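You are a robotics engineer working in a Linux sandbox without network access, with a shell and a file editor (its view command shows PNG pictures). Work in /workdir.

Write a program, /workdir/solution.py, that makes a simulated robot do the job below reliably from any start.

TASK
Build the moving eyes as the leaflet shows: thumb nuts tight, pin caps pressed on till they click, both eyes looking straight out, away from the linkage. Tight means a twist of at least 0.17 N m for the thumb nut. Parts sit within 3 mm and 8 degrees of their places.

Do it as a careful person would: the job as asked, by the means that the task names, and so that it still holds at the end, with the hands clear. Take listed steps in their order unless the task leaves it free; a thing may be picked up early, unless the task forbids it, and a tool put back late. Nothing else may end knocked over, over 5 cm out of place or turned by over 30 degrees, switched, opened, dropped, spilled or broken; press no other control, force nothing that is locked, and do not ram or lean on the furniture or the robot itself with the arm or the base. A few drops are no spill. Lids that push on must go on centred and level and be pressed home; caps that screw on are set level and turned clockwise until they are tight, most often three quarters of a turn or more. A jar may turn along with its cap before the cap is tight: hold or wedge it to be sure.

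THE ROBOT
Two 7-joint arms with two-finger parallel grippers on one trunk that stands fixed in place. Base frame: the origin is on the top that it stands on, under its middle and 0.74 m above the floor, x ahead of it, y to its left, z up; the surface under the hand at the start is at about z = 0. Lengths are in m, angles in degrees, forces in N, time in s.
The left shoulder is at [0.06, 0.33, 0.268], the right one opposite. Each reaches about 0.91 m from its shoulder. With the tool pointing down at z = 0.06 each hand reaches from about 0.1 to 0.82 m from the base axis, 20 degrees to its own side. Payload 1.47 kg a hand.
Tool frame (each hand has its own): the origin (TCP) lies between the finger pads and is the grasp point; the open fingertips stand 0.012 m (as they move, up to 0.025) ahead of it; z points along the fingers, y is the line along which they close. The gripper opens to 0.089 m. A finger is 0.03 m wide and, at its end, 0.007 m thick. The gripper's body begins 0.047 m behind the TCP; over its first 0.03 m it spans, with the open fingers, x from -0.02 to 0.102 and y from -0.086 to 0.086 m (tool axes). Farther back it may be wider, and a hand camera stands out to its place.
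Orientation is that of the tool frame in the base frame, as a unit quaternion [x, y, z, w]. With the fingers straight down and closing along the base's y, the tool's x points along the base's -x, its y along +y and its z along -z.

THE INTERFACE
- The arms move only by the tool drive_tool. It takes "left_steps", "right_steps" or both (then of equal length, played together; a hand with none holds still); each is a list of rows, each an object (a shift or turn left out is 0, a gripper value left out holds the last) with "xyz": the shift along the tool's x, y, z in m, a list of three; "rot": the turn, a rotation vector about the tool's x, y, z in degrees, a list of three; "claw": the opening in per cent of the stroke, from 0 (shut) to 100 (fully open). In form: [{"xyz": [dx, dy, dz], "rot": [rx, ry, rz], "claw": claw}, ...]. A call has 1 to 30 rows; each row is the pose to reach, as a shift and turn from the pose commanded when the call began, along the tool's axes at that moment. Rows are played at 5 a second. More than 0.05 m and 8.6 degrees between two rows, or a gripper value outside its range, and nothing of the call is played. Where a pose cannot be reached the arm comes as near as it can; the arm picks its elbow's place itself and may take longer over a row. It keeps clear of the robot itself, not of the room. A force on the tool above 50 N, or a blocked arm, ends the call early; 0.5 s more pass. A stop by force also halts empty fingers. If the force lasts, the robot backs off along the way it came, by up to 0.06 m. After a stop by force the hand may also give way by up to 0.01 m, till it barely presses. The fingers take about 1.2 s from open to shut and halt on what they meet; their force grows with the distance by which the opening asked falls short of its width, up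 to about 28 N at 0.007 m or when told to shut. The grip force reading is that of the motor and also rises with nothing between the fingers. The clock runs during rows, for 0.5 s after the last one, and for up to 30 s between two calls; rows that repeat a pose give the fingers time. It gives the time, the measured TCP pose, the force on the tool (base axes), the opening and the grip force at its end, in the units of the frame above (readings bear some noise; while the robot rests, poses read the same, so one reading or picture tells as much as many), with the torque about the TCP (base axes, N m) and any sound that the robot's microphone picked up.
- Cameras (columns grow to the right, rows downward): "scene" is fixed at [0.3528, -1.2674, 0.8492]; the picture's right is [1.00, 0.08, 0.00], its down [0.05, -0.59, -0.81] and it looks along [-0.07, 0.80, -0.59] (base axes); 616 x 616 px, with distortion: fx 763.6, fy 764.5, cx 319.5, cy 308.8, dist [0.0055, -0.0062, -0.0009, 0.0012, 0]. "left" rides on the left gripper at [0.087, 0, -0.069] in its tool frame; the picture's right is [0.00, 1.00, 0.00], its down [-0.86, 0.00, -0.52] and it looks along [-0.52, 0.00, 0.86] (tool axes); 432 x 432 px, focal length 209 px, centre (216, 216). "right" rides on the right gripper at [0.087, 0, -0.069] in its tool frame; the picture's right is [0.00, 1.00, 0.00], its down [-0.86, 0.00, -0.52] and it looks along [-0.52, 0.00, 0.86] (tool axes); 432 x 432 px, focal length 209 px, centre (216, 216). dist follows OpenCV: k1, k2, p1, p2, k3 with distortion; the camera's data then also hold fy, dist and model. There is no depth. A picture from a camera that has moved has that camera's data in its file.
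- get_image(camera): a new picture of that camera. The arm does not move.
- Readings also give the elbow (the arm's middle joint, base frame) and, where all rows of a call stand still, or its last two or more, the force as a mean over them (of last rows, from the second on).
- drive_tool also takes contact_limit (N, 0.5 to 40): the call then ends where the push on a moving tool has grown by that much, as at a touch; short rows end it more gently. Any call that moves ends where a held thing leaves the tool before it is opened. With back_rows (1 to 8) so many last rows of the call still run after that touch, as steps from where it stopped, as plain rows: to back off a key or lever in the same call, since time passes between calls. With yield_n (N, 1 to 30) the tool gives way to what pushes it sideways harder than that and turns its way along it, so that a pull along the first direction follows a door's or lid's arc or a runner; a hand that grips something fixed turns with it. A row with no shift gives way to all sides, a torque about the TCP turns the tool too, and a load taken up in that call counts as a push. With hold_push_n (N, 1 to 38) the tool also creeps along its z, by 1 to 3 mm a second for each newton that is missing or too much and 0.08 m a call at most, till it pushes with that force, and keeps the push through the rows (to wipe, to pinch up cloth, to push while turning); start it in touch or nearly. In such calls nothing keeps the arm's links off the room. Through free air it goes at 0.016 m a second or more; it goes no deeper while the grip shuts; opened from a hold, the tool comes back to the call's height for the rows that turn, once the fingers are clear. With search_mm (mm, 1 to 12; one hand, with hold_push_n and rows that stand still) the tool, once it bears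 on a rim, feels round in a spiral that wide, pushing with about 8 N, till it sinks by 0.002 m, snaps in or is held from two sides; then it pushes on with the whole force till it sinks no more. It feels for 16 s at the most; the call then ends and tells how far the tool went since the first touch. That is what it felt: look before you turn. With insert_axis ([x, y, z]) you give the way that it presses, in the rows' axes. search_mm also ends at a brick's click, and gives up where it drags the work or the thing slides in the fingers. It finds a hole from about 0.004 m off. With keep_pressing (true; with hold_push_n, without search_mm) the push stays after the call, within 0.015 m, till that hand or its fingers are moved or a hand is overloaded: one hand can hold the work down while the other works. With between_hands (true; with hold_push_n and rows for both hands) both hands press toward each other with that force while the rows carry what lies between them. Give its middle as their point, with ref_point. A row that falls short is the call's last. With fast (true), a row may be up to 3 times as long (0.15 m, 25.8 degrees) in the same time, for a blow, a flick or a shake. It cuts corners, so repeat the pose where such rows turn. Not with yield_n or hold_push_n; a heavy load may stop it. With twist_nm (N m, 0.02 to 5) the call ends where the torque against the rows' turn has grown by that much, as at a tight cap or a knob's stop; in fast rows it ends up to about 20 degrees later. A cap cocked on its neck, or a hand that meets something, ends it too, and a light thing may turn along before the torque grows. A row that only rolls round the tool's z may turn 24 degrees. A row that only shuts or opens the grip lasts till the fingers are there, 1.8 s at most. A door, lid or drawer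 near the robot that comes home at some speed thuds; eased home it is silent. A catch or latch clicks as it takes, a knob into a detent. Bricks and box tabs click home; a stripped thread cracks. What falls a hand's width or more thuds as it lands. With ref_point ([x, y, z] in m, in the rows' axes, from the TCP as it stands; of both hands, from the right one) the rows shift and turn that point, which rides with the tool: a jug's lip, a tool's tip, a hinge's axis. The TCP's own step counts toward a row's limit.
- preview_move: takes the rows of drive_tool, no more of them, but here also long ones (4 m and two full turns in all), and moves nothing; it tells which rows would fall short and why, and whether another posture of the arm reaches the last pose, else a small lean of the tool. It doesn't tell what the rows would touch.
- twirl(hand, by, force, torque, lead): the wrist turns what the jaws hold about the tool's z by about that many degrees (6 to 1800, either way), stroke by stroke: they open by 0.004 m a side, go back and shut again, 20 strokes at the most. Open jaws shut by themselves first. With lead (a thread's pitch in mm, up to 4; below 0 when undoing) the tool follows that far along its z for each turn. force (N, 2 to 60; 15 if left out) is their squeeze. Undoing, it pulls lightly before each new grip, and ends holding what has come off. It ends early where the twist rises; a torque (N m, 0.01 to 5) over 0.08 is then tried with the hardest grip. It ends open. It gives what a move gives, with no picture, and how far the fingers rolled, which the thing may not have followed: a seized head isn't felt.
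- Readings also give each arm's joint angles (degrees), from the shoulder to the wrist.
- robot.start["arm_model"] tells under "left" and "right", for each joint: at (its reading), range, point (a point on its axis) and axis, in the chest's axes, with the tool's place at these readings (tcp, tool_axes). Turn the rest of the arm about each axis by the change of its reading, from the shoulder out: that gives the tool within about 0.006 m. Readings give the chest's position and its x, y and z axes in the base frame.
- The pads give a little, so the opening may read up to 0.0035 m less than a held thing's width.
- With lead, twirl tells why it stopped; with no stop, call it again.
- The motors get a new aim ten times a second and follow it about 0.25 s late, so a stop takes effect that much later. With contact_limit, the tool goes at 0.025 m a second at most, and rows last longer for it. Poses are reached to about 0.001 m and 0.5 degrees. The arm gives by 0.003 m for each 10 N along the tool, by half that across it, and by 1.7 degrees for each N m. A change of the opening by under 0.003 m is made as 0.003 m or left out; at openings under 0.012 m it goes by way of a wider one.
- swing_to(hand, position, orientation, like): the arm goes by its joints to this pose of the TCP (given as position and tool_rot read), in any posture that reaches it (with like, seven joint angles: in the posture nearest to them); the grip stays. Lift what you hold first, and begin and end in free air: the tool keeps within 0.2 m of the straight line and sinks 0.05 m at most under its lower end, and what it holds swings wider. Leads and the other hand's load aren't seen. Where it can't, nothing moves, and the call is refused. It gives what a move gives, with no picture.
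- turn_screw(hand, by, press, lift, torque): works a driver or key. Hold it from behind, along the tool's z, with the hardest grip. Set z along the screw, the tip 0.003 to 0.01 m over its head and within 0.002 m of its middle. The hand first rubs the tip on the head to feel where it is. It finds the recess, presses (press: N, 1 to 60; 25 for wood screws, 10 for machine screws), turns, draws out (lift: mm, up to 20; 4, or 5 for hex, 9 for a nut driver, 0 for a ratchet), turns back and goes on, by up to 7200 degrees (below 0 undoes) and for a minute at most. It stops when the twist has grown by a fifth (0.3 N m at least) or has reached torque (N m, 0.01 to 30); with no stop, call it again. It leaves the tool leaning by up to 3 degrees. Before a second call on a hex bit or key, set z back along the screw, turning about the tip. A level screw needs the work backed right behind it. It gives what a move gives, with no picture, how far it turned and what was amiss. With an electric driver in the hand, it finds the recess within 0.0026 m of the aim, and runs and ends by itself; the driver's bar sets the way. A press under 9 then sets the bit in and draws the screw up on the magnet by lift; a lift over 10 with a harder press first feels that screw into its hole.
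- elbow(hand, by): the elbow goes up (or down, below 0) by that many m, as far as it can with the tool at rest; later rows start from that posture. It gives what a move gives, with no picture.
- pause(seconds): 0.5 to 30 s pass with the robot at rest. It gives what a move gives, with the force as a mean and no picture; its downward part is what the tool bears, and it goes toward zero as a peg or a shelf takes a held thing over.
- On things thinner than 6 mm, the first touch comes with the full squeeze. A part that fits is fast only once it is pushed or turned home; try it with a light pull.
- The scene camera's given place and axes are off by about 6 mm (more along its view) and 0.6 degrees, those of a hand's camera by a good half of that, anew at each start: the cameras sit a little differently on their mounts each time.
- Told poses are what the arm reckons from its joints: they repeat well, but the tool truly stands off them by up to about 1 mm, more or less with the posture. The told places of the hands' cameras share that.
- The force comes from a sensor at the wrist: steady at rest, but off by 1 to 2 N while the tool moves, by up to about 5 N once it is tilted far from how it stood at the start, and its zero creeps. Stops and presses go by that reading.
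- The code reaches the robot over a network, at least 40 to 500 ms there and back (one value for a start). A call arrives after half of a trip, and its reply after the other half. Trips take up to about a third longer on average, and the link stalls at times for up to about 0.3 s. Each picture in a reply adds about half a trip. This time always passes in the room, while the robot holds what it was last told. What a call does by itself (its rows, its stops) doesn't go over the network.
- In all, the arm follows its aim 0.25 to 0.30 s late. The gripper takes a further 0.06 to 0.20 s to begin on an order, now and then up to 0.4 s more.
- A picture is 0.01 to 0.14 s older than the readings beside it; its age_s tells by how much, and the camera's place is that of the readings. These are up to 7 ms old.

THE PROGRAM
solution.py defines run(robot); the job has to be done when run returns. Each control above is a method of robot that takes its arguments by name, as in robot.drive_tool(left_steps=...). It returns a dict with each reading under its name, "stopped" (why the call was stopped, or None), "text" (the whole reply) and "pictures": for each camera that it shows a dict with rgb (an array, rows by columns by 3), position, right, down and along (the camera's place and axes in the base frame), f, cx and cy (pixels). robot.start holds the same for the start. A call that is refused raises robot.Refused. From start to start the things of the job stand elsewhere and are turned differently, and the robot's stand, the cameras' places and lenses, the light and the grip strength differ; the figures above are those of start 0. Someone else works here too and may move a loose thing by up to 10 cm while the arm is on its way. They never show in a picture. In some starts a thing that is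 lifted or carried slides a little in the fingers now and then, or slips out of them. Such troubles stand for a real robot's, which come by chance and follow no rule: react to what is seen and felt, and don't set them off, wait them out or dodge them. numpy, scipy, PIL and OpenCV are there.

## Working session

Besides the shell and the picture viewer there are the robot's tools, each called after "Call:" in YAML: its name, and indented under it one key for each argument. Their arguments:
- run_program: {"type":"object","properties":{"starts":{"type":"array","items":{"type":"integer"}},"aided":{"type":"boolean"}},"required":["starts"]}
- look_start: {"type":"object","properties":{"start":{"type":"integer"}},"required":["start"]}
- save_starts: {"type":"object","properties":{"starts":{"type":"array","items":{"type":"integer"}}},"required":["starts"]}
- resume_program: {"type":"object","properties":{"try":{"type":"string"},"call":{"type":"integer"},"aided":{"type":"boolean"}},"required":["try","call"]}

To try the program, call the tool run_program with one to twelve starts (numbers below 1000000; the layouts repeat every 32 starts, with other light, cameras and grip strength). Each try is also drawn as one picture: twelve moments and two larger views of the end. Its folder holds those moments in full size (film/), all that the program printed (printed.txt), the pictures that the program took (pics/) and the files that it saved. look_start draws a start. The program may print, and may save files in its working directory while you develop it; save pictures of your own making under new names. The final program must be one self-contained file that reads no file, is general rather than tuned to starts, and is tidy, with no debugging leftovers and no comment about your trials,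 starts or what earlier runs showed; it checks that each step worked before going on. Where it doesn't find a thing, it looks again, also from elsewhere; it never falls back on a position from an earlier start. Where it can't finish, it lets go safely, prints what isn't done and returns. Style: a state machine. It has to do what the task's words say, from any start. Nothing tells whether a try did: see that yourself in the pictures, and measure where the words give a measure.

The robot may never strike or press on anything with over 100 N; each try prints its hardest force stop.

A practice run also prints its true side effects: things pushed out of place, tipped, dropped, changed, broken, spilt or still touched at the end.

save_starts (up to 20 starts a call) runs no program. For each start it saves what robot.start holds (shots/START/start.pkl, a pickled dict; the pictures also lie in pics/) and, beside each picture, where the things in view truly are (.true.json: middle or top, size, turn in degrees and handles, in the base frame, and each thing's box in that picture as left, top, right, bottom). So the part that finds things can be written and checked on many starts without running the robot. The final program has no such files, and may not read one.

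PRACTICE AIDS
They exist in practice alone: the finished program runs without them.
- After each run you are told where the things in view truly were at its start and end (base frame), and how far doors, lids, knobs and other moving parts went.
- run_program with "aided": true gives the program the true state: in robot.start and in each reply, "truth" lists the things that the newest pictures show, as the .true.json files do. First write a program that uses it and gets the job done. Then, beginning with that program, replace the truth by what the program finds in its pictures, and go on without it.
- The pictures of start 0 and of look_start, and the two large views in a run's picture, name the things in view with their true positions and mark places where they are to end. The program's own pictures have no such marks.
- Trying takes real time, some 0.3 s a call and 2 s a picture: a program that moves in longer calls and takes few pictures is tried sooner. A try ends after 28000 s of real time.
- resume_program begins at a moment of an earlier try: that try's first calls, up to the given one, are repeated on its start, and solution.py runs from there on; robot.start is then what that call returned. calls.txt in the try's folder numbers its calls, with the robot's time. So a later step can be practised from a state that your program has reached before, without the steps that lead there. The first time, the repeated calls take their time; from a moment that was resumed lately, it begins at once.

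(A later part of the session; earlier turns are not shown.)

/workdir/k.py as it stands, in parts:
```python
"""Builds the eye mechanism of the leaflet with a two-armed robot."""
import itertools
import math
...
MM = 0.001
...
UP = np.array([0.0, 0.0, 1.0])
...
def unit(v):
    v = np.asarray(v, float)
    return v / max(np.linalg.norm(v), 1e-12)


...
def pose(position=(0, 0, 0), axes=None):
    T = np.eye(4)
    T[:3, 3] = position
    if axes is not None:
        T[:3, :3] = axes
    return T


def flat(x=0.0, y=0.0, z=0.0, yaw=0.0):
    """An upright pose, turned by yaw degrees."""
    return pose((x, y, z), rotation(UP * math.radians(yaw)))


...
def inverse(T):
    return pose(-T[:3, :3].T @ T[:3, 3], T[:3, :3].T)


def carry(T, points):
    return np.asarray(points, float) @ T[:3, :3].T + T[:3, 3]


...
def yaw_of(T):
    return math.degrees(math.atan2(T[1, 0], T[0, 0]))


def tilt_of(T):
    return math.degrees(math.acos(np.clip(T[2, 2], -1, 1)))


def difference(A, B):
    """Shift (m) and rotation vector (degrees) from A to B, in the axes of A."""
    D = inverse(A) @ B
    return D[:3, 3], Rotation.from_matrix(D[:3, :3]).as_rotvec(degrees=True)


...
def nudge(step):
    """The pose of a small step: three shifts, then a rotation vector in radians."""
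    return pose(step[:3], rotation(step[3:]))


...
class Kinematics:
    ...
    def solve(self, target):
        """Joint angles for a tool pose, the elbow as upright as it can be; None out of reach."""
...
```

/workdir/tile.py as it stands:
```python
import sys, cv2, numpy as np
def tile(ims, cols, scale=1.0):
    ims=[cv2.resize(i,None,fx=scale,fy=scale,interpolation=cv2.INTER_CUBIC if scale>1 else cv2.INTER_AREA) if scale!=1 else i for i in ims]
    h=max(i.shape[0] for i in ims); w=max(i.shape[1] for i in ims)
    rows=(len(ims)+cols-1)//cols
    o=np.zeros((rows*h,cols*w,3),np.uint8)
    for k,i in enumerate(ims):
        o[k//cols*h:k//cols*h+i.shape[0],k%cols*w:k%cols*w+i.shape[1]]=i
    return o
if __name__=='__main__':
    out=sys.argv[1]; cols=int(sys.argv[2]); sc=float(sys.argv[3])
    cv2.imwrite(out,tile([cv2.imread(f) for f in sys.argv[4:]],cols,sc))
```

View /workdir/tmp/a.png

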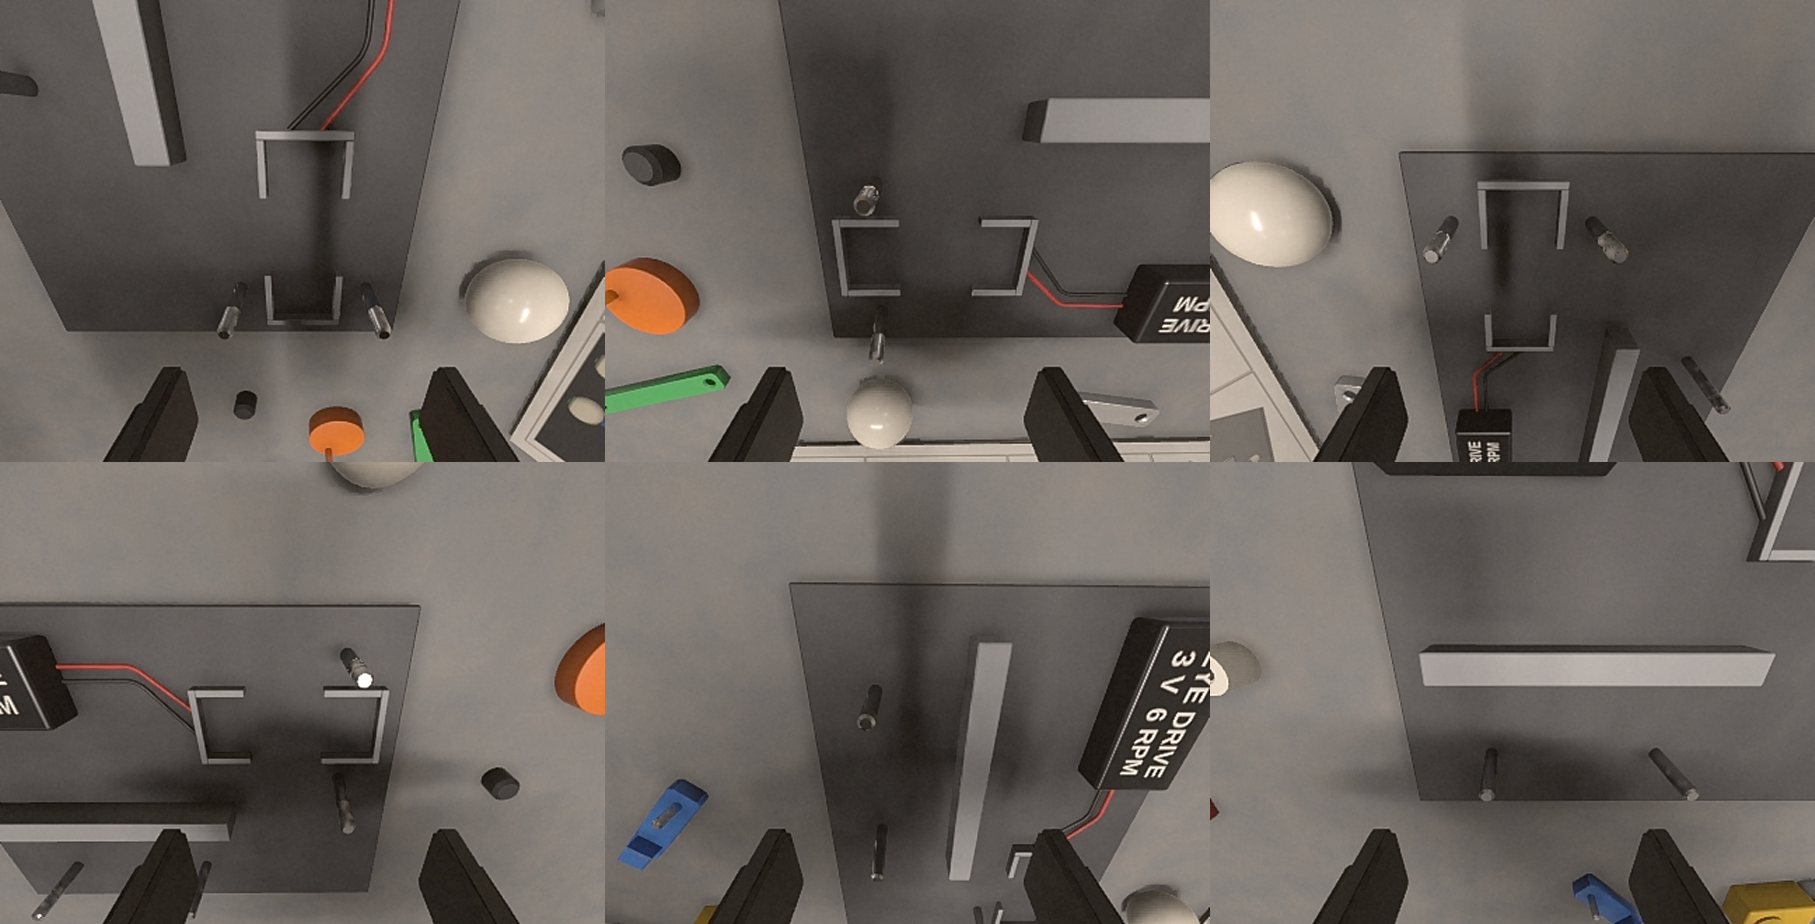

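```bash
cd /workdir; cat > src/c_shapes.py <<'EOF'


# ---------------------------------------------------------------- shapes (sizes in mm)

EDGE_SPACING = 1.37 * MM


def circle(x, y, radius, sides=24):
    a = np.arange(sides) * 2 * np.pi / sides
    return np.c_[x + radius * np.cos(a), y + radius * np.sin(a)]


def rectangle(x0, x1, y0, y1, corner=0.0):
    if not corner:
        return np.array([[x0, y0], [x1, y0], [x1, y1], [x0, y1]], float)
    c = corner
    return np.array([[x0 + c, y0], [x1 - c, y0], [x1, y0 + c], [x1, y1 - c],
                     [x1 - c, y1], [x0 + c, y1], [x0, y1 - c], [x0, y0 + c]], float)


def level(outline, z):
    return np.c_[outline, np.full(len(outline), float(z))] * MM


def edge(a, b, normal, other, weight=1.0, sharp=True, spacing=EDGE_SPACING):
    """Samples along an edge between two faces: point, step, both normals, weight, sharpness."""
    count = max(1, math.ceil(np.linalg.norm(b - a) / spacing))
    step = (b - a) / count
    points = a + (np.arange(count)[:, None] + 0.5) * step
    return np.c_[points, np.tile(np.r_[step, normal, other, weight, sharp], (count, 1))]


def mark(ring, normal=UP, weight=1.0):
    """A closed line drawn on a face, as the rim of a hole."""
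    return np.vstack([edge(a, b, normal, normal, weight) for a, b in zip(ring, np.roll(ring, -1, 0))])


class Prism:
    """A convex upright prism; top, side and foot weigh how well those edges show."""

    def __init__(self, outline, z0, z1, top=1.0, side=1.0, foot=0.6, spacing=EDGE_SPACING):
        low, high = level(outline, z0), level(outline, z1)
        along = np.roll(low, -1, 0) - low
        normals = np.cross(along, UP) / np.linalg.norm(along, axis=1)[:, None]
        self.corners = np.vstack([low, high])
        self.planes = np.vstack([np.c_[normals, (normals * low).sum(1)], [*UP, z1 * MM], [*-UP, -z0 * MM]])
        edges = []
        for i, normal in enumerate(normals):
            j = (i + 1) % len(low)
            edges += [edge(high[i], high[j], normal, UP, top, True, spacing),
                      edge(low[i], low[j], normal, -UP, foot, True, spacing),
                      edge(low[j], high[j], normal, normals[j], side, normal @ normals[j] < 0.5, spacing)]
        self.edges = np.vstack(edges)


def box(x0, x1, y0, y1, z0, z1, corner=0.0, **weights):
    return Prism(rectangle(x0, x1, y0, y1, corner), z0, z1, **weights)


def cylinder(x, y, radius, z0, z1, **weights):
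    return Prism(circle(x, y, radius, 32 if radius > 5 else 12), z0, z1, **weights)


class Ball:
    """A sphere about the z axis, cut off flat at z = 0."""

    def __init__(self, height, radius):
        self.centre, self.radius = UP * height * MM, radius * MM
        rings = [level(circle(0, 0, radius * math.cos(a), 14), max(0.0, height + radius * math.sin(a)))
                 for a in np.radians([-45, -22, 0, 22, 45, 67, 85])]
        self.corners = np.vstack(rings)
        faces = np.unique(ConvexHull(self.corners).equations.round(6), axis=0)
        self.planes = faces * [1, 1, 1, -1]
        self.edges = np.zeros((0, 14))

    def limb(self, eye):
        """Edge samples on the outline as it is seen from the eye."""
        sight = eye - self.centre
        toward, sine = unit(sight), min(self.radius / np.linalg.norm(sight), 0.99)
        u = unit(np.cross(toward, [0.3, 0.5, 0.1]))
        v = np.cross(toward, u)
        a = np.arange(72)[:, None] * np.pi / 36
        radius = self.radius * math.sqrt(1 - sine ** 2)
        points = self.centre + toward * self.radius * sine + radius * (np.cos(a) * u + np.sin(a) * v)
        steps = radius * np.pi / 36 * (np.cos(a) * v - np.sin(a) * u)
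        samples = np.c_[points, steps, np.tile(np.r_[toward, -toward, 1, 1], (72, 1))]
        return samples[points[:, 2] > MM]


class Shape:
    """A rigid thing made of convex solids, with the edges that a camera can see."""

    def __init__(self, solids, marks=()):
        self.solids = solids
        edges = np.vstack([s.edges for s in solids] + list(marks))
        self.edges = edges[edges[:, 12] > 0]
        self.corners = np.vstack([s.corners for s in solids])
        self.spheres = []
        for solid in solids:
            centre = (solid.corners.min(0) + solid.corners.max(0)) / 2
            self.spheres.append((centre, np.linalg.norm(solid.corners - centre, axis=1).max()))

    def samples(self, eye):
        """The edge samples that face the eye (given in the shape's frame)."""
        return np.vstack([self.edges] + [s.limb(eye) for s in self.solids if isinstance(s, Ball)])

    def facing(self, samples, eye):
        sight = eye - samples[:, :3]
        first, second = (sight * samples[:, 6:9]).sum(1) > 0, (sight * samples[:, 9:12]).sum(1) > 0
        return np.where(samples[:, 13] > 0, first | second, first ^ second)

    def hides(self, eye, points, margin):
        """Which points lie behind or within the solids, grown by the margin."""
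        rays = points - eye
        units = rays / np.linalg.norm(rays, axis=1)[:, None]
        hidden = np.zeros(len(points), bool)
        for solid, (centre, radius) in zip(self.solids, self.spheres):
            offset = centre - eye
            near = np.flatnonzero(offset @ offset - (units @ offset) ** 2 < (radius + 2 * abs(margin)) ** 2)
            if len(near):
                room = solid.planes[:, 3] + margin - solid.planes[:, :3] @ eye
                speed = rays[near] @ solid.planes[:, :3].T + 1e-12
                when = room / speed
                enter = np.where(speed < 0, when, 0).max(1)
                leave = np.where(speed > 0, when, 1).min(1)
                hidden[near] |= enter < np.minimum(leave, 1)
        return hidden

    def distance(self, points):
        """How far each point lies outside the shape (a lower bound; below 0 inside)."""
        return np.min([(points @ s.planes[:, :3].T - s.planes[:, 3]).max(1) for s in self.solids], axis=0)
EOF
cat > src/e_vision.py <<'EOF'


# ---------------------------------------------------------------- pictures and edge fitting

GRIPPER_ROW = 352
EDGE_CONTRAST = 0.035


class View:
    """A picture from a hand camera, with the camera's pose and what the fingers hide."""

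    def __init__(self, picture, tool, mount, width):
        self.rgb = picture["rgb"]
        self.f, self.centre = picture["f"], np.array([picture["cx"], picture["cy"]]) - 0.5
        self.tool, self.mount, self.width = tool, mount, width
        red, green, blue = np.log(self.rgb.astype(np.float32) + 20).transpose(2, 0, 1)
        light = cv2.GaussianBlur((red + green + blue) / 3, (0, 0), 0.6)
        tints = cv2.GaussianBlur(np.dstack([0.6 * (red - green), 0.6 * ((red + green) / 2 - blue)]), (0, 0), 0.8)
        self.colour = np.dstack([light, tints])
        self._slopes = None

    @property
    def camera(self):
        return self.tool @ self.mount

    @property
    def eye(self):
        return self.camera[:3, 3]

    def pixels(self, local):
        """Pixels of points in the camera's frame."""
        return self.centre + self.f * local[..., :2] / np.maximum(local[..., 2:], 1e-3)

    def project(self, points):
        return self.pixels(carry(inverse(self.camera), points))

    def rays(self, pixels):
        xy = (np.asarray(pixels, float) - self.centre) / self.f
        return np.concatenate([xy, np.ones_like(xy[..., :1])], -1) @ self.camera[:3, :3].T

    def on_level(self, pixels, z):
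        rays = self.rays(pixels)
        return self.eye + rays * ((z - self.eye[2]) / np.minimum(rays[..., 2:], -1e-3))

    def inside(self, pixels, border=3):
        u, v = pixels[..., 0], pixels[..., 1]
        return (u > border) & (v > border) & (u < self.rgb.shape[1] - 1 - border) & (v < GRIPPER_ROW)

    def sample(self, image, pixels):
        pixels = np.asarray(pixels, np.float32)
        rows = pixels.reshape(-1, pixels.shape[-2], 2)
        values = cv2.remap(image, rows, None, cv2.INTER_LINEAR, borderMode=cv2.BORDER_REPLICATE)
        return values.reshape(pixels.shape[:-1] + image.shape[2:])

    @property
    def slopes(self):
        """Per pixel, the terms of the colour gradient's square along any direction."""
        if self._slopes is None:
            dx = cv2.Sobel(self.colour, cv2.CV_32F, 1, 0, scale=1 / 8)
            dy = cv2.Sobel(self.colour, cv2.CV_32F, 0, 1, scale=1 / 8)
            self._slopes = np.dstack([(dx * dx).sum(2), 2 * (dx * dy).sum(2), (dy * dy).sum(2)])
        return self._slopes

    def unhidden(self, points, others=()):
        """Which points are in the picture and not behind the fingers or the other (shape, pose)s."""
        seen = self.inside(self.project(points))
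        for shape, T in [(finger_shape(round(self.width / MM)), self.tool), *others]:
            back = inverse(T)
            if seen.any():
                seen[seen] = ~shape.hides(carry(back, self.eye), carry(back, points[seen]), 0.3 * MM)
        return seen


def visible_edges(view, shape, T, others=()):
    """The edge samples of a shape at pose T that show in a view."""
    eye = carry(inverse(T), view.eye)
    samples = shape.samples(eye)
    samples = samples[shape.facing(samples, eye)]
    samples = samples[view.unhidden(carry(T, samples[:, :3]), others)]
    return samples[~shape.hides(eye, samples[:, :3], -0.12 * MM)]


def edge_geometry(view, samples, T):
    """Camera-frame points, pixels, unit normals in the picture and weights of edge samples."""
    to_camera = inverse(view.camera) @ T
    local = carry(to_camera, samples[:, :3])
    pixels = view.pixels(local)
    along = view.pixels(local + samples[:, 3:6] @ to_camera[:3, :3].T) - pixels
    length = np.linalg.norm(along, axis=1) + 1e-9
    normals = np.c_[-along[:, 1], along[:, 0]] / length[:, None]
    return local, pixels, normals, samples[:, 12] * np.minimum(length / 3, 1.0)


def match_edges(view, samples, T, reach):
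    """Looks across each edge for the picture's edge.

    Returns the offsets in pixels, their rates by a step of the shape and by a step of the
    camera, each sample's weight, and how clearly its edge showed (0 to 1).
    """
    local, pixels, normals, weights = edge_geometry(view, samples, T)
    offsets = np.arange(-reach - 1.0, reach + 1.01, 0.5)
    across = pixels[:, None] + offsets[:, None] * normals[:, None]
    aside = np.c_[normals[:, 1], -normals[:, 0]][:, None]
    profile = sum(view.sample(view.colour, across + k * aside) for k in (-1, 0, 1)) / 3
    slope = np.linalg.norm(profile[:, 2:] - profile[:, :-2], axis=2)
    before, here, after = slope[:, :-2], slope[:, 1:-1], slope[:, 2:]
    clear = here ** 2 / (here ** 2 + EDGE_CONTRAST ** 2) * ((here >= before) & (here > after))
    best = (clear * np.exp(-(offsets[2:-2] / (reach + 0.5)) ** 2)).argmax(1)
    pick = np.arange(len(best)), best
    bend = np.minimum(before[pick] - 2 * here[pick] + after[pick], -1e-9)
    found = offsets[2:-2][best] + np.clip(0.25 * (before[pick] - after[pick]) / bend, -0.25, 0.25)
    rate = np.c_[normals, -(normals * local[:, :2]).sum(1) / local[:, 2]] * (view.f / local[:, 2:])
    own = rate @ (inverse(view.camera) @ T)[:3, :3]
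    by_shape = np.c_[own, np.cross(samples[:, :3], own)]
    by_camera = -np.c_[rate, np.cross(local, rate)]
    return found, by_shape, by_camera, weights, clear[pick]


def robust(offsets, reach):
    return 1 / (1 + (offsets / max(0.45, 0.3 * reach)) ** 2) ** 2


def spread(x, y, z, roll, pitch, yaw):
    """Standard deviations of a pose, from mm and degrees."""
    return np.r_[np.array([x, y, z]) * MM, np.radians([roll, pitch, yaw])]


def step_between(A, B):
    shift, turn = difference(A, B)
    return np.r_[shift, np.radians(turn)]


def fit(views, shape, guess, sigma, others=(), reaches=(4, 3, 2, 2, 1.5, 1.5), prior=None):
    """Refines a pose by the edges in the views; returns it and the share of edges found."""
    T, prior, support = guess, guess if prior is None else prior, 0.0
    for count, reach in enumerate(reaches):
        if count in (0, 2):
            samples = [visible_edges(view, shape, T, others) for view in views]
        normal = np.diag(1 / sigma ** 2)
        pull = -normal @ step_between(prior, T)
        found = total = 0.0
        for view, seen in zip(views, samples):
            if len(seen):
                offsets, J, _, weights, clear = match_edges(view, seen, T, reach)
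                w = weights * clear * robust(offsets, reach)
                normal += (J.T * w) @ J
                pull += (J.T * w) @ offsets
                found += (weights * clear * np.exp(-(offsets / 1.2) ** 2)).sum()
                total += weights.sum()
        T = T @ nudge(np.linalg.solve(normal, pull))
        support = found / (total + 1.0)
    return T, support
EOF
cat > src/d_models.py <<'EOF'


def finger_reach(width):
    """How far the fingertips stand ahead of the TCP at an opening."""
    return float(np.interp(width, np.array([0, 15, 28, 40, 60, 75, 89]) * MM,
                           np.array([24.4, 25.2, 25.0, 24.1, 21.2, 17.5, 12.3]) * MM))


@functools.lru_cache(maxsize=None)
def finger_shape(width):
    """The fingers and their links in the tool's frame, at an opening in mm."""
    tip, inner = finger_reach(width * MM) / MM, width / 2
    solids = []
    for side in (1, -1):
        for x, y0, y1, z0, z1 in ((16.5, -0.3, 8.5, tip - 14, tip + 1), (16.5, -0.3, 13, tip - 42, tip - 12),
                                  (16, 0, 23, tip - 62, tip - 38), (12, 0, 50, tip - 85, tip - 52)):
            solids.append(box(-x, x, *sorted((side * (inner + y0), side * (inner + y1))), z0, z1, spacing=1))
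    return Shape(solids)
EOF
sed -i 's/^import itertools/import functools\nimport itertools/' src/a_base.py
cat > build.sh <<'EOF'
cd /workdir; cat src/*.py > k.py
EOF
sh build.sh
cat > dev.py <<'EOF'
from k import *
import pickle,time
from tile import tile
np.set_printoptions(precision=3,suppress=True,linewidth=200)
MOUNT0=pose((0.0867,0,-0.0694),np.array([[0,1,0],unit([-0.856,0,-0.517]),unit([-0.517,0,0.856])]).T)
def mkview(e,mount=MOUNT0,src='tool'):
    p=e['pic']; C=pose(p['position'],Rotation.from_matrix(np.array([p['right'],p['down'],p['along']]).T).as_matrix())
    T=C@inverse(MOUNT0)
    if src=='tool': T[:3,3]=e['tools'][e['hand']][:3,3]
    return View(p,T,mount,e['widths'][e['hand']])
def overlay(v,items,s=3,crop=None,size=None,gain=0.7):
    im=(255*(v.rgb[...,::-1]/230.).clip(0,1)**gain).astype(np.uint8)
    pts=[]
    for k,(shape,T) in enumerate(items):
        sm=visible_edges(v,shape,T,items[:k]+items[k+1:]); pts.append(v.project(carry(T,sm[:,:3])))
    if crop=='auto':
        P=v.project(carry(items[0][1],items[0][0].corners)); c=(P.min(0)+P.max(0))/2; r=(P.max(0)-P.min(0)).max()/2*1.15+5
        size=size or 300; s=size/2/r; o=c-r; W=H=size
    else: o=np.array([-.5,-.5]); W=int(432*s); H=int(360*s)
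    im=cv2.warpAffine(im,np.array([[s,0,-s*o[0]],[0,s,-s*o[1]]]),(W,H),flags=cv2.INTER_CUBIC)
    for k,P in enumerate(pts):
        for p in (P-o)*s: cv2.circle(im,(int(p[0]*8),int(p[1]*8)),8,[(0,255,0),(255,0,255),(255,255,0)][min(k,2)],-1,cv2.LINE_AA,3)
    return im
def bundle(groups,builder,params,free,fitmount=True,psig=2.0,its=(6,5,4,3,3,2,2,2,1.5,1.5,1.5,1.5),tsig=None,vsig=None):
    """groups: list of [views,T]; each has own pose. Shared mount per call."""
    P=dict(params); P0=dict(params); G=len(groups); nf=len(free)
    tsig=spread(10,10,2,0.3,0.3,10) if tsig is None else tsig
    T0=[g[1].copy() for g in groups]
    for reach in its:
        sh=builder(**P); shs=[builder(**{**P,k:P[k]+1e-3}) for k in free]
        n=nf+6+6*G; A=np.zeros((n,n)); b=np.zeros(n); stats=[]
        for gi,g in enumerate(groups):
            for v in g[0]:
                T=g[1]; eye=carry(inverse(T),v.eye); S=sh.samples(eye); idx=np.flatnonzero(sh.facing(S,eye))
                idx=idx[v.unhidden(carry(T,S[idx,:3]),g[2] if len(g)>2 else ())]; idx=idx[~sh.hides(eye,S[idx,:3],-0.12e-3)]
                if not len(idx): continue
                r,Js,Jc,w,c=match_edges(v,S[idx],T,reach)
                J=np.zeros((len(r),n))
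                for j,s2 in enumerate(shs):
                    S2=s2.samples(eye)
                    if len(S2)==len(S): J[:,j]=((S2[idx,:3]-S[idx,:3])*Js[:,:3]).sum(1)/1e-3
                if fitmount: J[:,nf:nf+6]=Jc
                J[:,nf+6+6*gi:nf+12+6*gi]=Js
                ww=w*c*robust(r,reach); A+=(J.T*ww)@J; b+=(J.T*ww)@r; stats.append((np.sqrt((w*c*r*r).sum()/(w*c).sum()),(w*c*np.exp(-(r/1.2)**2)).sum()/w.sum()))
            sl=slice(nf+6+6*gi,nf+12+6*gi); A[sl,sl]+=np.diag(1/tsig**2); b[sl]-=step_between(T0[gi],g[1])/tsig**2
        A[:nf,:nf]+=np.eye(nf)/psig**2; b[:nf]-=np.array([P[k]-P0[k] for k in free])/psig**2
        A[nf:nf+6,nf:nf+6]+=np.diag(1/spread(3,3,3,1,1,1)**2)
        d=np.linalg.solve(A,b)
        for j,k in enumerate(free): P[k]+=d[j]
        for gi,g in enumerate(groups):
            g[1]=g[1]@nudge(d[nf+6+6*gi:nf+12+6*gi])
            for v in g[0]: v.mount=v.mount@nudge(d[nf:nf+6])
    sd=np.sqrt(np.diag(np.linalg.inv(A)))
    print(' '.join(f'{k}={P[k]:.2f}({sd[j]:.2f})' for j,k in enumerate(free))); print('rms,support',np.mean(stats,0))
    return P
EOF
cat > m1.py <<'EOF'
from dev import *
import sys
L=pickle.load(open('runs/008_start13/log.pkl','rb'))
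def plate(hx,hy,t,rx0,rx1,ry0,ry1,rz,cx0,cx1,cy0,cy1,cw,cl,cz,px0,px1,py,pr,pz,sx,sy0,sy1,sr,sz,bx0,bx1,by0,by1,bz):
    S=[box(-hx,hx,-hy,hy,0,t),box(rx0,rx1,ry0,ry1,t,rz,foot=0.3),box(bx0,bx1,by0,by1,t,bz,top=0.3,side=0.3,foot=0.3)]
    S+=[box(cx0,cx0+cw,cy0,cy1,t,cz,foot=0.2),box(cx1-cw,cx1,cy0,cy1,t,cz,foot=0.2)]
    for y0,y1 in ((cy0,cy0+cw),(cy1-cw,cy1)):
        S+=[box(cx0+cw,cx0+cl,y0,y1,t,cz,foot=0.2),box(cx1-cl,cx1-cw,y0,y1,t,cz,foot=0.2)]
    S+=[cylinder(x,py,pr,t,pz) for x in (px0,px1)]+[cylinder(sx,y,sr,t,sz) for y in (sy0,sy1)]
    return Shape(S)
P=dict(hx=112.5,hy=86.5,t=6,rx0=-96.5,rx1=33,ry0=-18,ry1=-5,rz=24,cx0=22,cx1=104,cy0=22,cy1=56,cw=3,cl=22,cz=12,px0=-72,px1=10,py=-58,pr=3,pz=36,sx=87,sy0=9,sy1=69,sr=3,sz=47,bx0=-104,bx1=-31,by0=44,by1=79,bz=24)
V=[mkview(e,src=sys.argv[1]) for e in L if e['tag']=='plate']
g=[V,flat(0.346,-0.149,0,-90)]
P=bundle([g],plate,P,[],its=(8,6,4,3))
P=bundle([g],plate,P,list(P),its=(5,4,4,3,3,2,2,2,1.5,1.5,1.5))
print(g[1][:3,3]*1000,yaw_of(g[1]),tilt_of(g[1]),V[0].mount[:3,3]*1000,difference(MOUNT0,V[0].mount)[1])
sh=plate(**P)
for v in V:
    T,s=fit([v],sh,g[1],spread(5,5,5,2,2,2)); d=difference(g[1],T); print(d[0]*1000,d[1],round(s,2))
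cv2.imwrite('tmp/a.png',tile([overlay(V[i],[(sh,g[1])],2) for i in (7,9,10,15)],2))
pickle.dump(V[0].mount,open('tmp/mount13r.pkl','wb'))
EOF
time python3 m1.py cam | head -5; time python3 m1.py tool
```

```text
rms,support [1.584 0.267]
hx=112.31(0.06) hy=85.93(0.04) t=6.46(0.71) rx0=-96.81(0.19) rx1=33.11(0.15) ry0=-18.38(0.06) ry1=-5.93(0.06) rz=22.27(0.71) cx0=21.73(0.08) cx1=102.91(0.11) cy0=22.07(0.07) cy1=56.96(0.08) cw=2.60(0.06) cl=21.17(0.20) cz=10.28(0.71) px0=-72.12(0.13) px1=10.00(0.13) py=-58.24(0.10) pr=2.87(0.06) pz=33.89(0.73) sx=86.20(0.10) sy0=9.33(0.10) sy1=69.26(0.13) sr=3.07(0.05) sz=45.13(0.73) bx0=-104.77(0.18) bx1=-31.56(0.14) by0=43.73(0.11) by1=79.06(0.17) bz=23.65(0.73)
rms,support [0.858 0.372]
[ 345.466 -150.138    1.569] -89.959613749641 0.8326795191437869 [ 86.658  -0.162 -68.476] [ 0.366 -0.149 -0.272]

rms,support [1.615 0.288]
hx=111.48(0.04) hy=85.41(0.03) t=7.33(0.70) rx0=-96.40(0.18) rx1=32.04(0.12) ry0=-17.80(0.05) ry1=-5.45(0.05) rz=21.70(0.71) cx0=21.53(0.06) cx1=103.41(0.08) cy0=22.76(0.07) cy1=56.40(0.09) cw=2.54(0.06) cl=22.07(0.21) cz=8.87(0.70) px0=-71.24(0.10) px1=8.78(0.11) py=-57.46(0.08) pr=2.81(0.05) pz=34.46(0.72) sx=86.12(0.09) sy0=9.40(0.09) sy1=69.50(0.12) sr=2.70(0.05) sz=44.79(0.72) bx0=-104.78(0.19) bx1=-31.47(0.11) by0=44.13(0.11) by1=78.37(0.17) bz=22.21(0.72)
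rms,support [0.782 0.434]
[ 345.528 -149.337   -2.073] -89.91889480107608 0.17648191655923492 [ 86.519  -1.839 -64.238] [ 0.348  0.292 -0.012]
[ 0.21  -0.131  0.955] [-0.109 -0.334  0.155] 0.57
[-0.025 -0.093 -0.194] [0.163 0.186 0.051] 0.72
[-0.39   0.72   1.871] [-0.328  0.483 -0.035] 0.77
[-0.959  0.389  1.748] [-0.151  0.323  0.004] 0.69
[-0.494 -0.548  2.157] [-1.051 -0.365 -0.148] 0.54
[-0.272 -0.31   1.593] [-2.093 -0.423 -0.089] 0.59
[0.778 0.18  1.305] [-1.184 -0.052 -0.082] 0.56
[-0.13   0.279  1.671] [0.509 0.263 0.079] 0.39
[ 0.017  0.369 -0.152] [ 0.92  -0.023  0.269] 0.59
[ 0.062 -0.048  1.138] [-0.207  0.185 -0.028] 0.49
[ 0.099 -0.193  0.219] [-0.696 -0.381  0.034] 0.5
[ 0.141 -0.076  0.186] [ 0.207  0.211 -0.063] 0.47
[0.676 0.272 0.689] [ 0.744  0.237 -0.129] 0.6
[-0.419  0.057 -0.387] [0.125 0.534 0.19 ] 0.32
[-0.017 -0.138  0.788] [-0.687 -0.2   -0.015] 0.59
[-0.214  0.75   1.043] [-0.668  0.556 -0.077] 0.68
[-0.26   0.043  0.659] [ 0.669  0.677 -0.021] 0.42
[-0.479 -0.506 -1.598] [1.1   0.777 0.024] 0.47
[-0.02  -0.542  1.393] [-0.653 -0.899  0.229] 0.55
[-0.266 -0.035  0.16 ] [ 0.361  0.298 -0.033] 0.45
[-0.089 -0.131  0.163] [-0.011 -0.037 -0.064] 0.48
[ 0.122 -0.093  0.666] [-0.35   0.353  0.169] 0.4
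[ 0.004 -0.053  0.697] [0.649 0.14  0.19 ] 0.35
real	0m5.409s
user	0m7.969s
sys	0m0.235s

real	0m5.084s
user	0m7.858s
sys	0m0.092s
```

View /workdir/tmp/a.png

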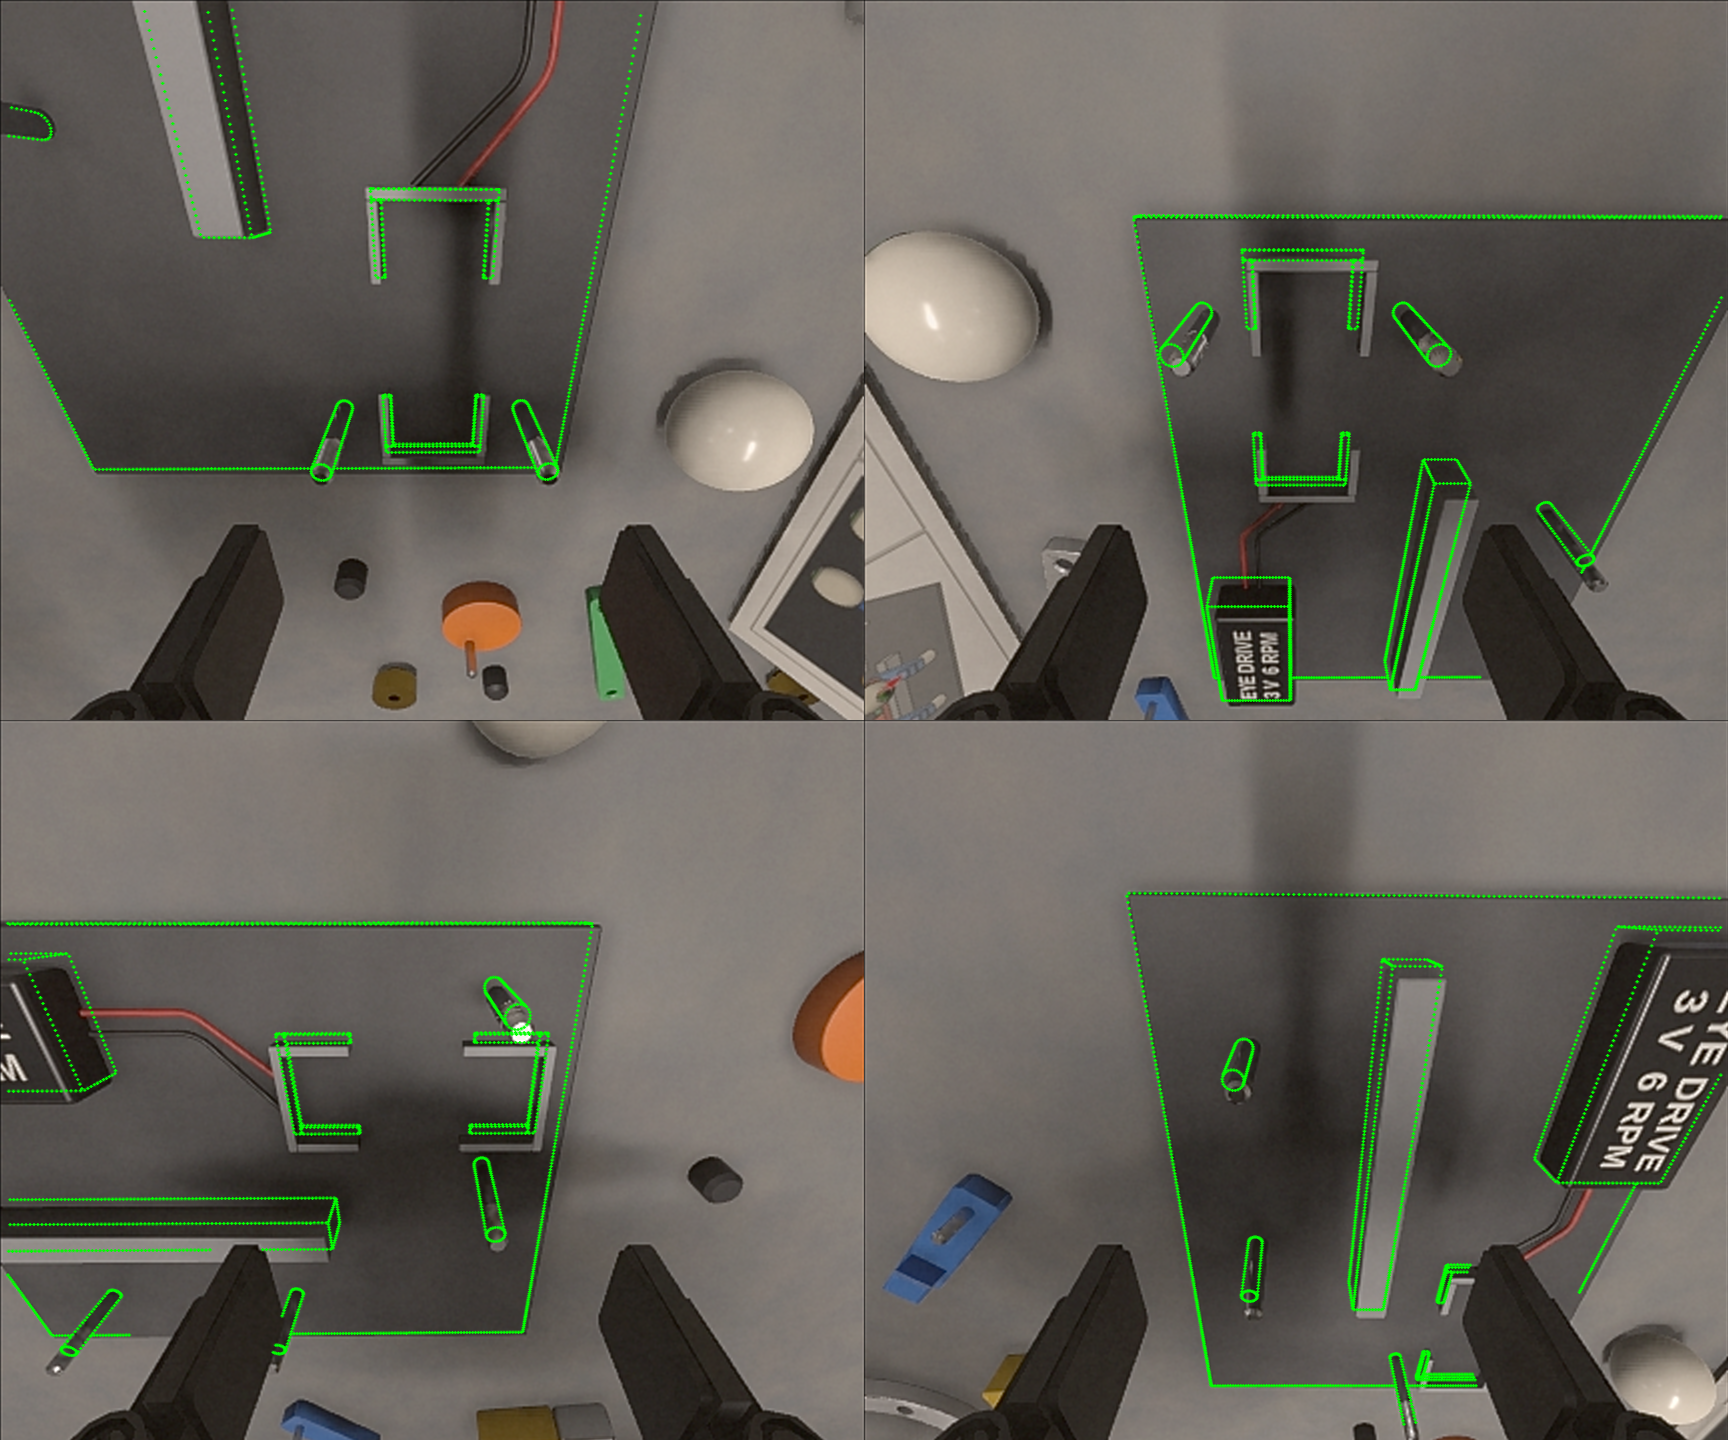

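```bash
cd /workdir; cat >> dev.py <<'EOF'
def tri(obs):
    A=np.zeros((3,3));b=np.zeros(3)
    for v,p in obs:
        d=unit(v.rays(np.array(p,float))); M=np.eye(3)-np.outer(d,d); A+=M; b+=M@v.eye
    return np.linalg.solve(A,b)
EOF
python3 - <<'EOF'
from dev import *
L=pickle.load(open('runs/008_start13/log.pkl','rb'))
V=[mkview(e) for e in L if e['tag']=='plate']
B=inverse(flat(0.346,-0.149,0,-90))
def t(n,*o):
    off={7:(0,0),9:(864,0),10:(0,720),15:(864,720)}
    print(n,carry(B,tri([(V[i],((u-off[i][0])/2-.5,(v-off[i][1])/2-.5)) for i,u,v in o]))*1000)
t('cradle',(7,366,189),(9,1356,500),(10,291,1149))
t('cradle',(7,506,189),(9,1261,500),(10,270,1047))
t('cradle',(7,383,462),(9,1378,262),(10,541,1149))
t('cradle',(7,483,462),(9,1248,262),(10,555,1047))
t('rail',(7,193,236),(9,1478,499),(10,327,1260))
t('rail',(7,243,236),(9,1446,499))
t('stud',(7,320,477),(9,1450,366),(10,498,1243))
t('stud',(7,548,477),(9,1181,366),(10,521,1033))
t('corner',(7,560,473),(9,1133,215),(10,601,927))
t('pin',(9,1598,583),(15,1252,1313))
t('pin',(10,55,1369),(15,1237,1093))
EOF
```

```text
cradle [23.232 21.287 22.364]
cradle [23.185 54.747 22.796]
cradle [102.73   21.46   23.089]
cradle [102.38   54.732  23.069]
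rail [ 32.407 -16.931  32.83 ]
rail [31.91  -6.037 32.843]
stud [86.44   9.278 52.822]
stud [85.996 66.969 52.96 ]
corner [112.171  84.185  15.587]
pin [  8.681 -55.87   47.252]
pin [-69.453 -55.762  46.539]
```

```bash
cd /workdir; python3 - <<'EOF'
s=open('m1.py').read()
s=s.replace("t=6,rx0=-96.5,rx1=33,ry0=-18,ry1=-5,rz=24,cx0=22,cx1=104,cy0=22,cy1=56,cw=3,cl=22,cz=12,px0=-72,px1=10,py=-58,pr=3,pz=36","t=8,rx0=-96.5,rx1=33,ry0=-17.5,ry1=-5.5,rz=26,cx0=22.5,cx1=104,cy0=21.5,cy1=56,cw=3,cl=22,cz=16,px0=-71,px1=9,py=-57,pr=3,pz=41").replace("bz=24","bz=26").replace("sy1=69","sy1=68")
s=s.replace("V=[mkview(e,src","V=[mkview(e,MOUNT0@pose((0,0,0.006)),src")
s=s.replace("its=(8,6,4,3))","its=(8,8,6,6,5,4,3))").replace("bundle([g],plate,P,list(P),its=(5,4,4,3,3,2,2,2,1.5,1.5,1.5))","bundle([g],plate,P,list(P),its=(5,4,4,3,3,3,3,2,2,2,2,1.5,1.5,1.5),tsig=spread(10,10,0.01,0.3,0.3,10))")
s=s.replace("P=bundle([g],plate,P,[],","P=bundle([g],plate,P,[],tsig=spread(10,10,0.01,0.3,0.3,10),")
open('m1.py','w').write(s)
EOF
python3 m1.py cam | head -5;  python3 m1.py tool
```

```text
rms,support [1.533 0.32 ]
hx=112.39(0.04) hy=86.33(0.04) t=7.90(0.72) rx0=-95.50(0.12) rx1=32.23(0.12) ry0=-18.31(0.05) ry1=-6.45(0.05) rz=25.28(0.72) cx0=22.10(0.06) cx1=103.48(0.09) cy0=21.37(0.06) cy1=56.29(0.07) cw=2.66(0.05) cl=20.85(0.14) cz=14.51(0.72) px0=-71.09(0.09) px1=9.02(0.10) py=-57.38(0.08) pr=2.23(0.04) pz=39.53(0.74) sx=87.22(0.09) sy0=8.49(0.10) sy1=68.51(0.12) sr=2.63(0.05) sz=45.16(0.75) bx0=-105.17(0.22) bx1=-31.57(0.13) by0=43.74(0.10) by1=78.88(0.19) bz=24.75(0.74)
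rms,support [0.734 0.532]
[ 346.015 -150.001   -0.001] -89.97519189687719 0.615478824095207 [ 86.723  -1.081 -64.557] [ 0.22  -0.132 -0.229]

rms,support [1.515 0.348]
hx=112.54(0.03) hy=86.51(0.02) t=7.51(0.70) rx0=-95.24(0.07) rx1=30.35(0.08) ry0=-18.45(0.03) ry1=-6.70(0.03) rz=25.73(0.70) cx0=21.12(0.07) cx1=103.75(0.08) cy0=21.75(0.07) cy1=56.47(0.07) cw=2.73(0.06) cl=21.52(0.13) cz=13.57(0.70) px0=-72.48(0.07) px1=7.85(0.08) py=-56.58(0.05) pr=2.78(0.03) pz=40.53(0.72) sx=86.86(0.10) sy0=8.74(0.08) sy1=69.22(0.11) sr=2.50(0.05) sz=44.81(0.72) bx0=-105.57(0.17) bx1=-32.63(0.09) by0=43.93(0.07) by1=79.66(0.14) bz=24.73(0.72)
rms,support [0.548 0.772]
[ 345.446 -149.254    0.001] -89.97179790151888 0.09358814416618745 [ 88.192  -2.949 -65.362] [ 0.042  0.181 -0.09 ]
[-0.06   0.024 -0.065] [ 0.099  0.008 -0.037] 0.85
[-0.221 -0.055 -0.191] [ 0.018  0.003 -0.049] 0.89
[-0.145 -0.068 -0.057] [-0.057  0.024  0.025] 0.88
[-0.235 -0.09   0.04 ] [-0.146 -0.174  0.012] 0.86
[-0.311 -0.273 -0.055] [ 0.049 -0.209 -0.065] 0.83
[-0.255 -0.147 -0.018] [ 0.094 -0.134 -0.031] 0.8
[-0.177 -0.366 -0.053] [ 0.216 -0.151 -0.067] 0.82
[0.103 0.12  0.18 ] [ 0.086 -0.063 -0.045] 0.72
[ 0.012  0.026 -0.036] [-0.081 -0.14  -0.017] 0.75
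[0.093 0.322 0.187] [ 0.079  0.016 -0.104] 0.69
[-0.249  0.006  0.122] [ 0.022 -0.06  -0.012] 0.68
[ 0.331 -0.206 -0.016] [ 0.097 -0.01  -0.09 ] 0.84
[0.103 0.04  0.165] [-0.091 -0.136 -0.031] 0.86
[-0.231 -0.004 -0.141] [ 0.044 -0.011  0.016] 0.8
[-0.051 -0.069  0.003] [-0.051  0.032 -0.007] 0.78
[-0.029 -0.025  0.021] [0.089 0.042 0.   ] 0.87
[-0.265  0.162 -0.013] [ 0.088 -0.191  0.01 ] 0.81
[-0.179 -0.047 -0.14 ] [-0.041 -0.005 -0.031] 0.8
[ 0.076  0.081 -0.062] [-0.015 -0.122  0.004] 0.85
[0.035 0.054 0.037] [ 0.084  0.037 -0.005] 0.85
[0.15  0.026 0.069] [ 0.055  0.01  -0.021] 0.8
[ 0.125 -0.186  0.088] [-0.005 -0.072 -0.04 ] 0.72
[-0.118 -0.174 -0.074] [ 0.035 -0.081 -0.021] 0.76
```

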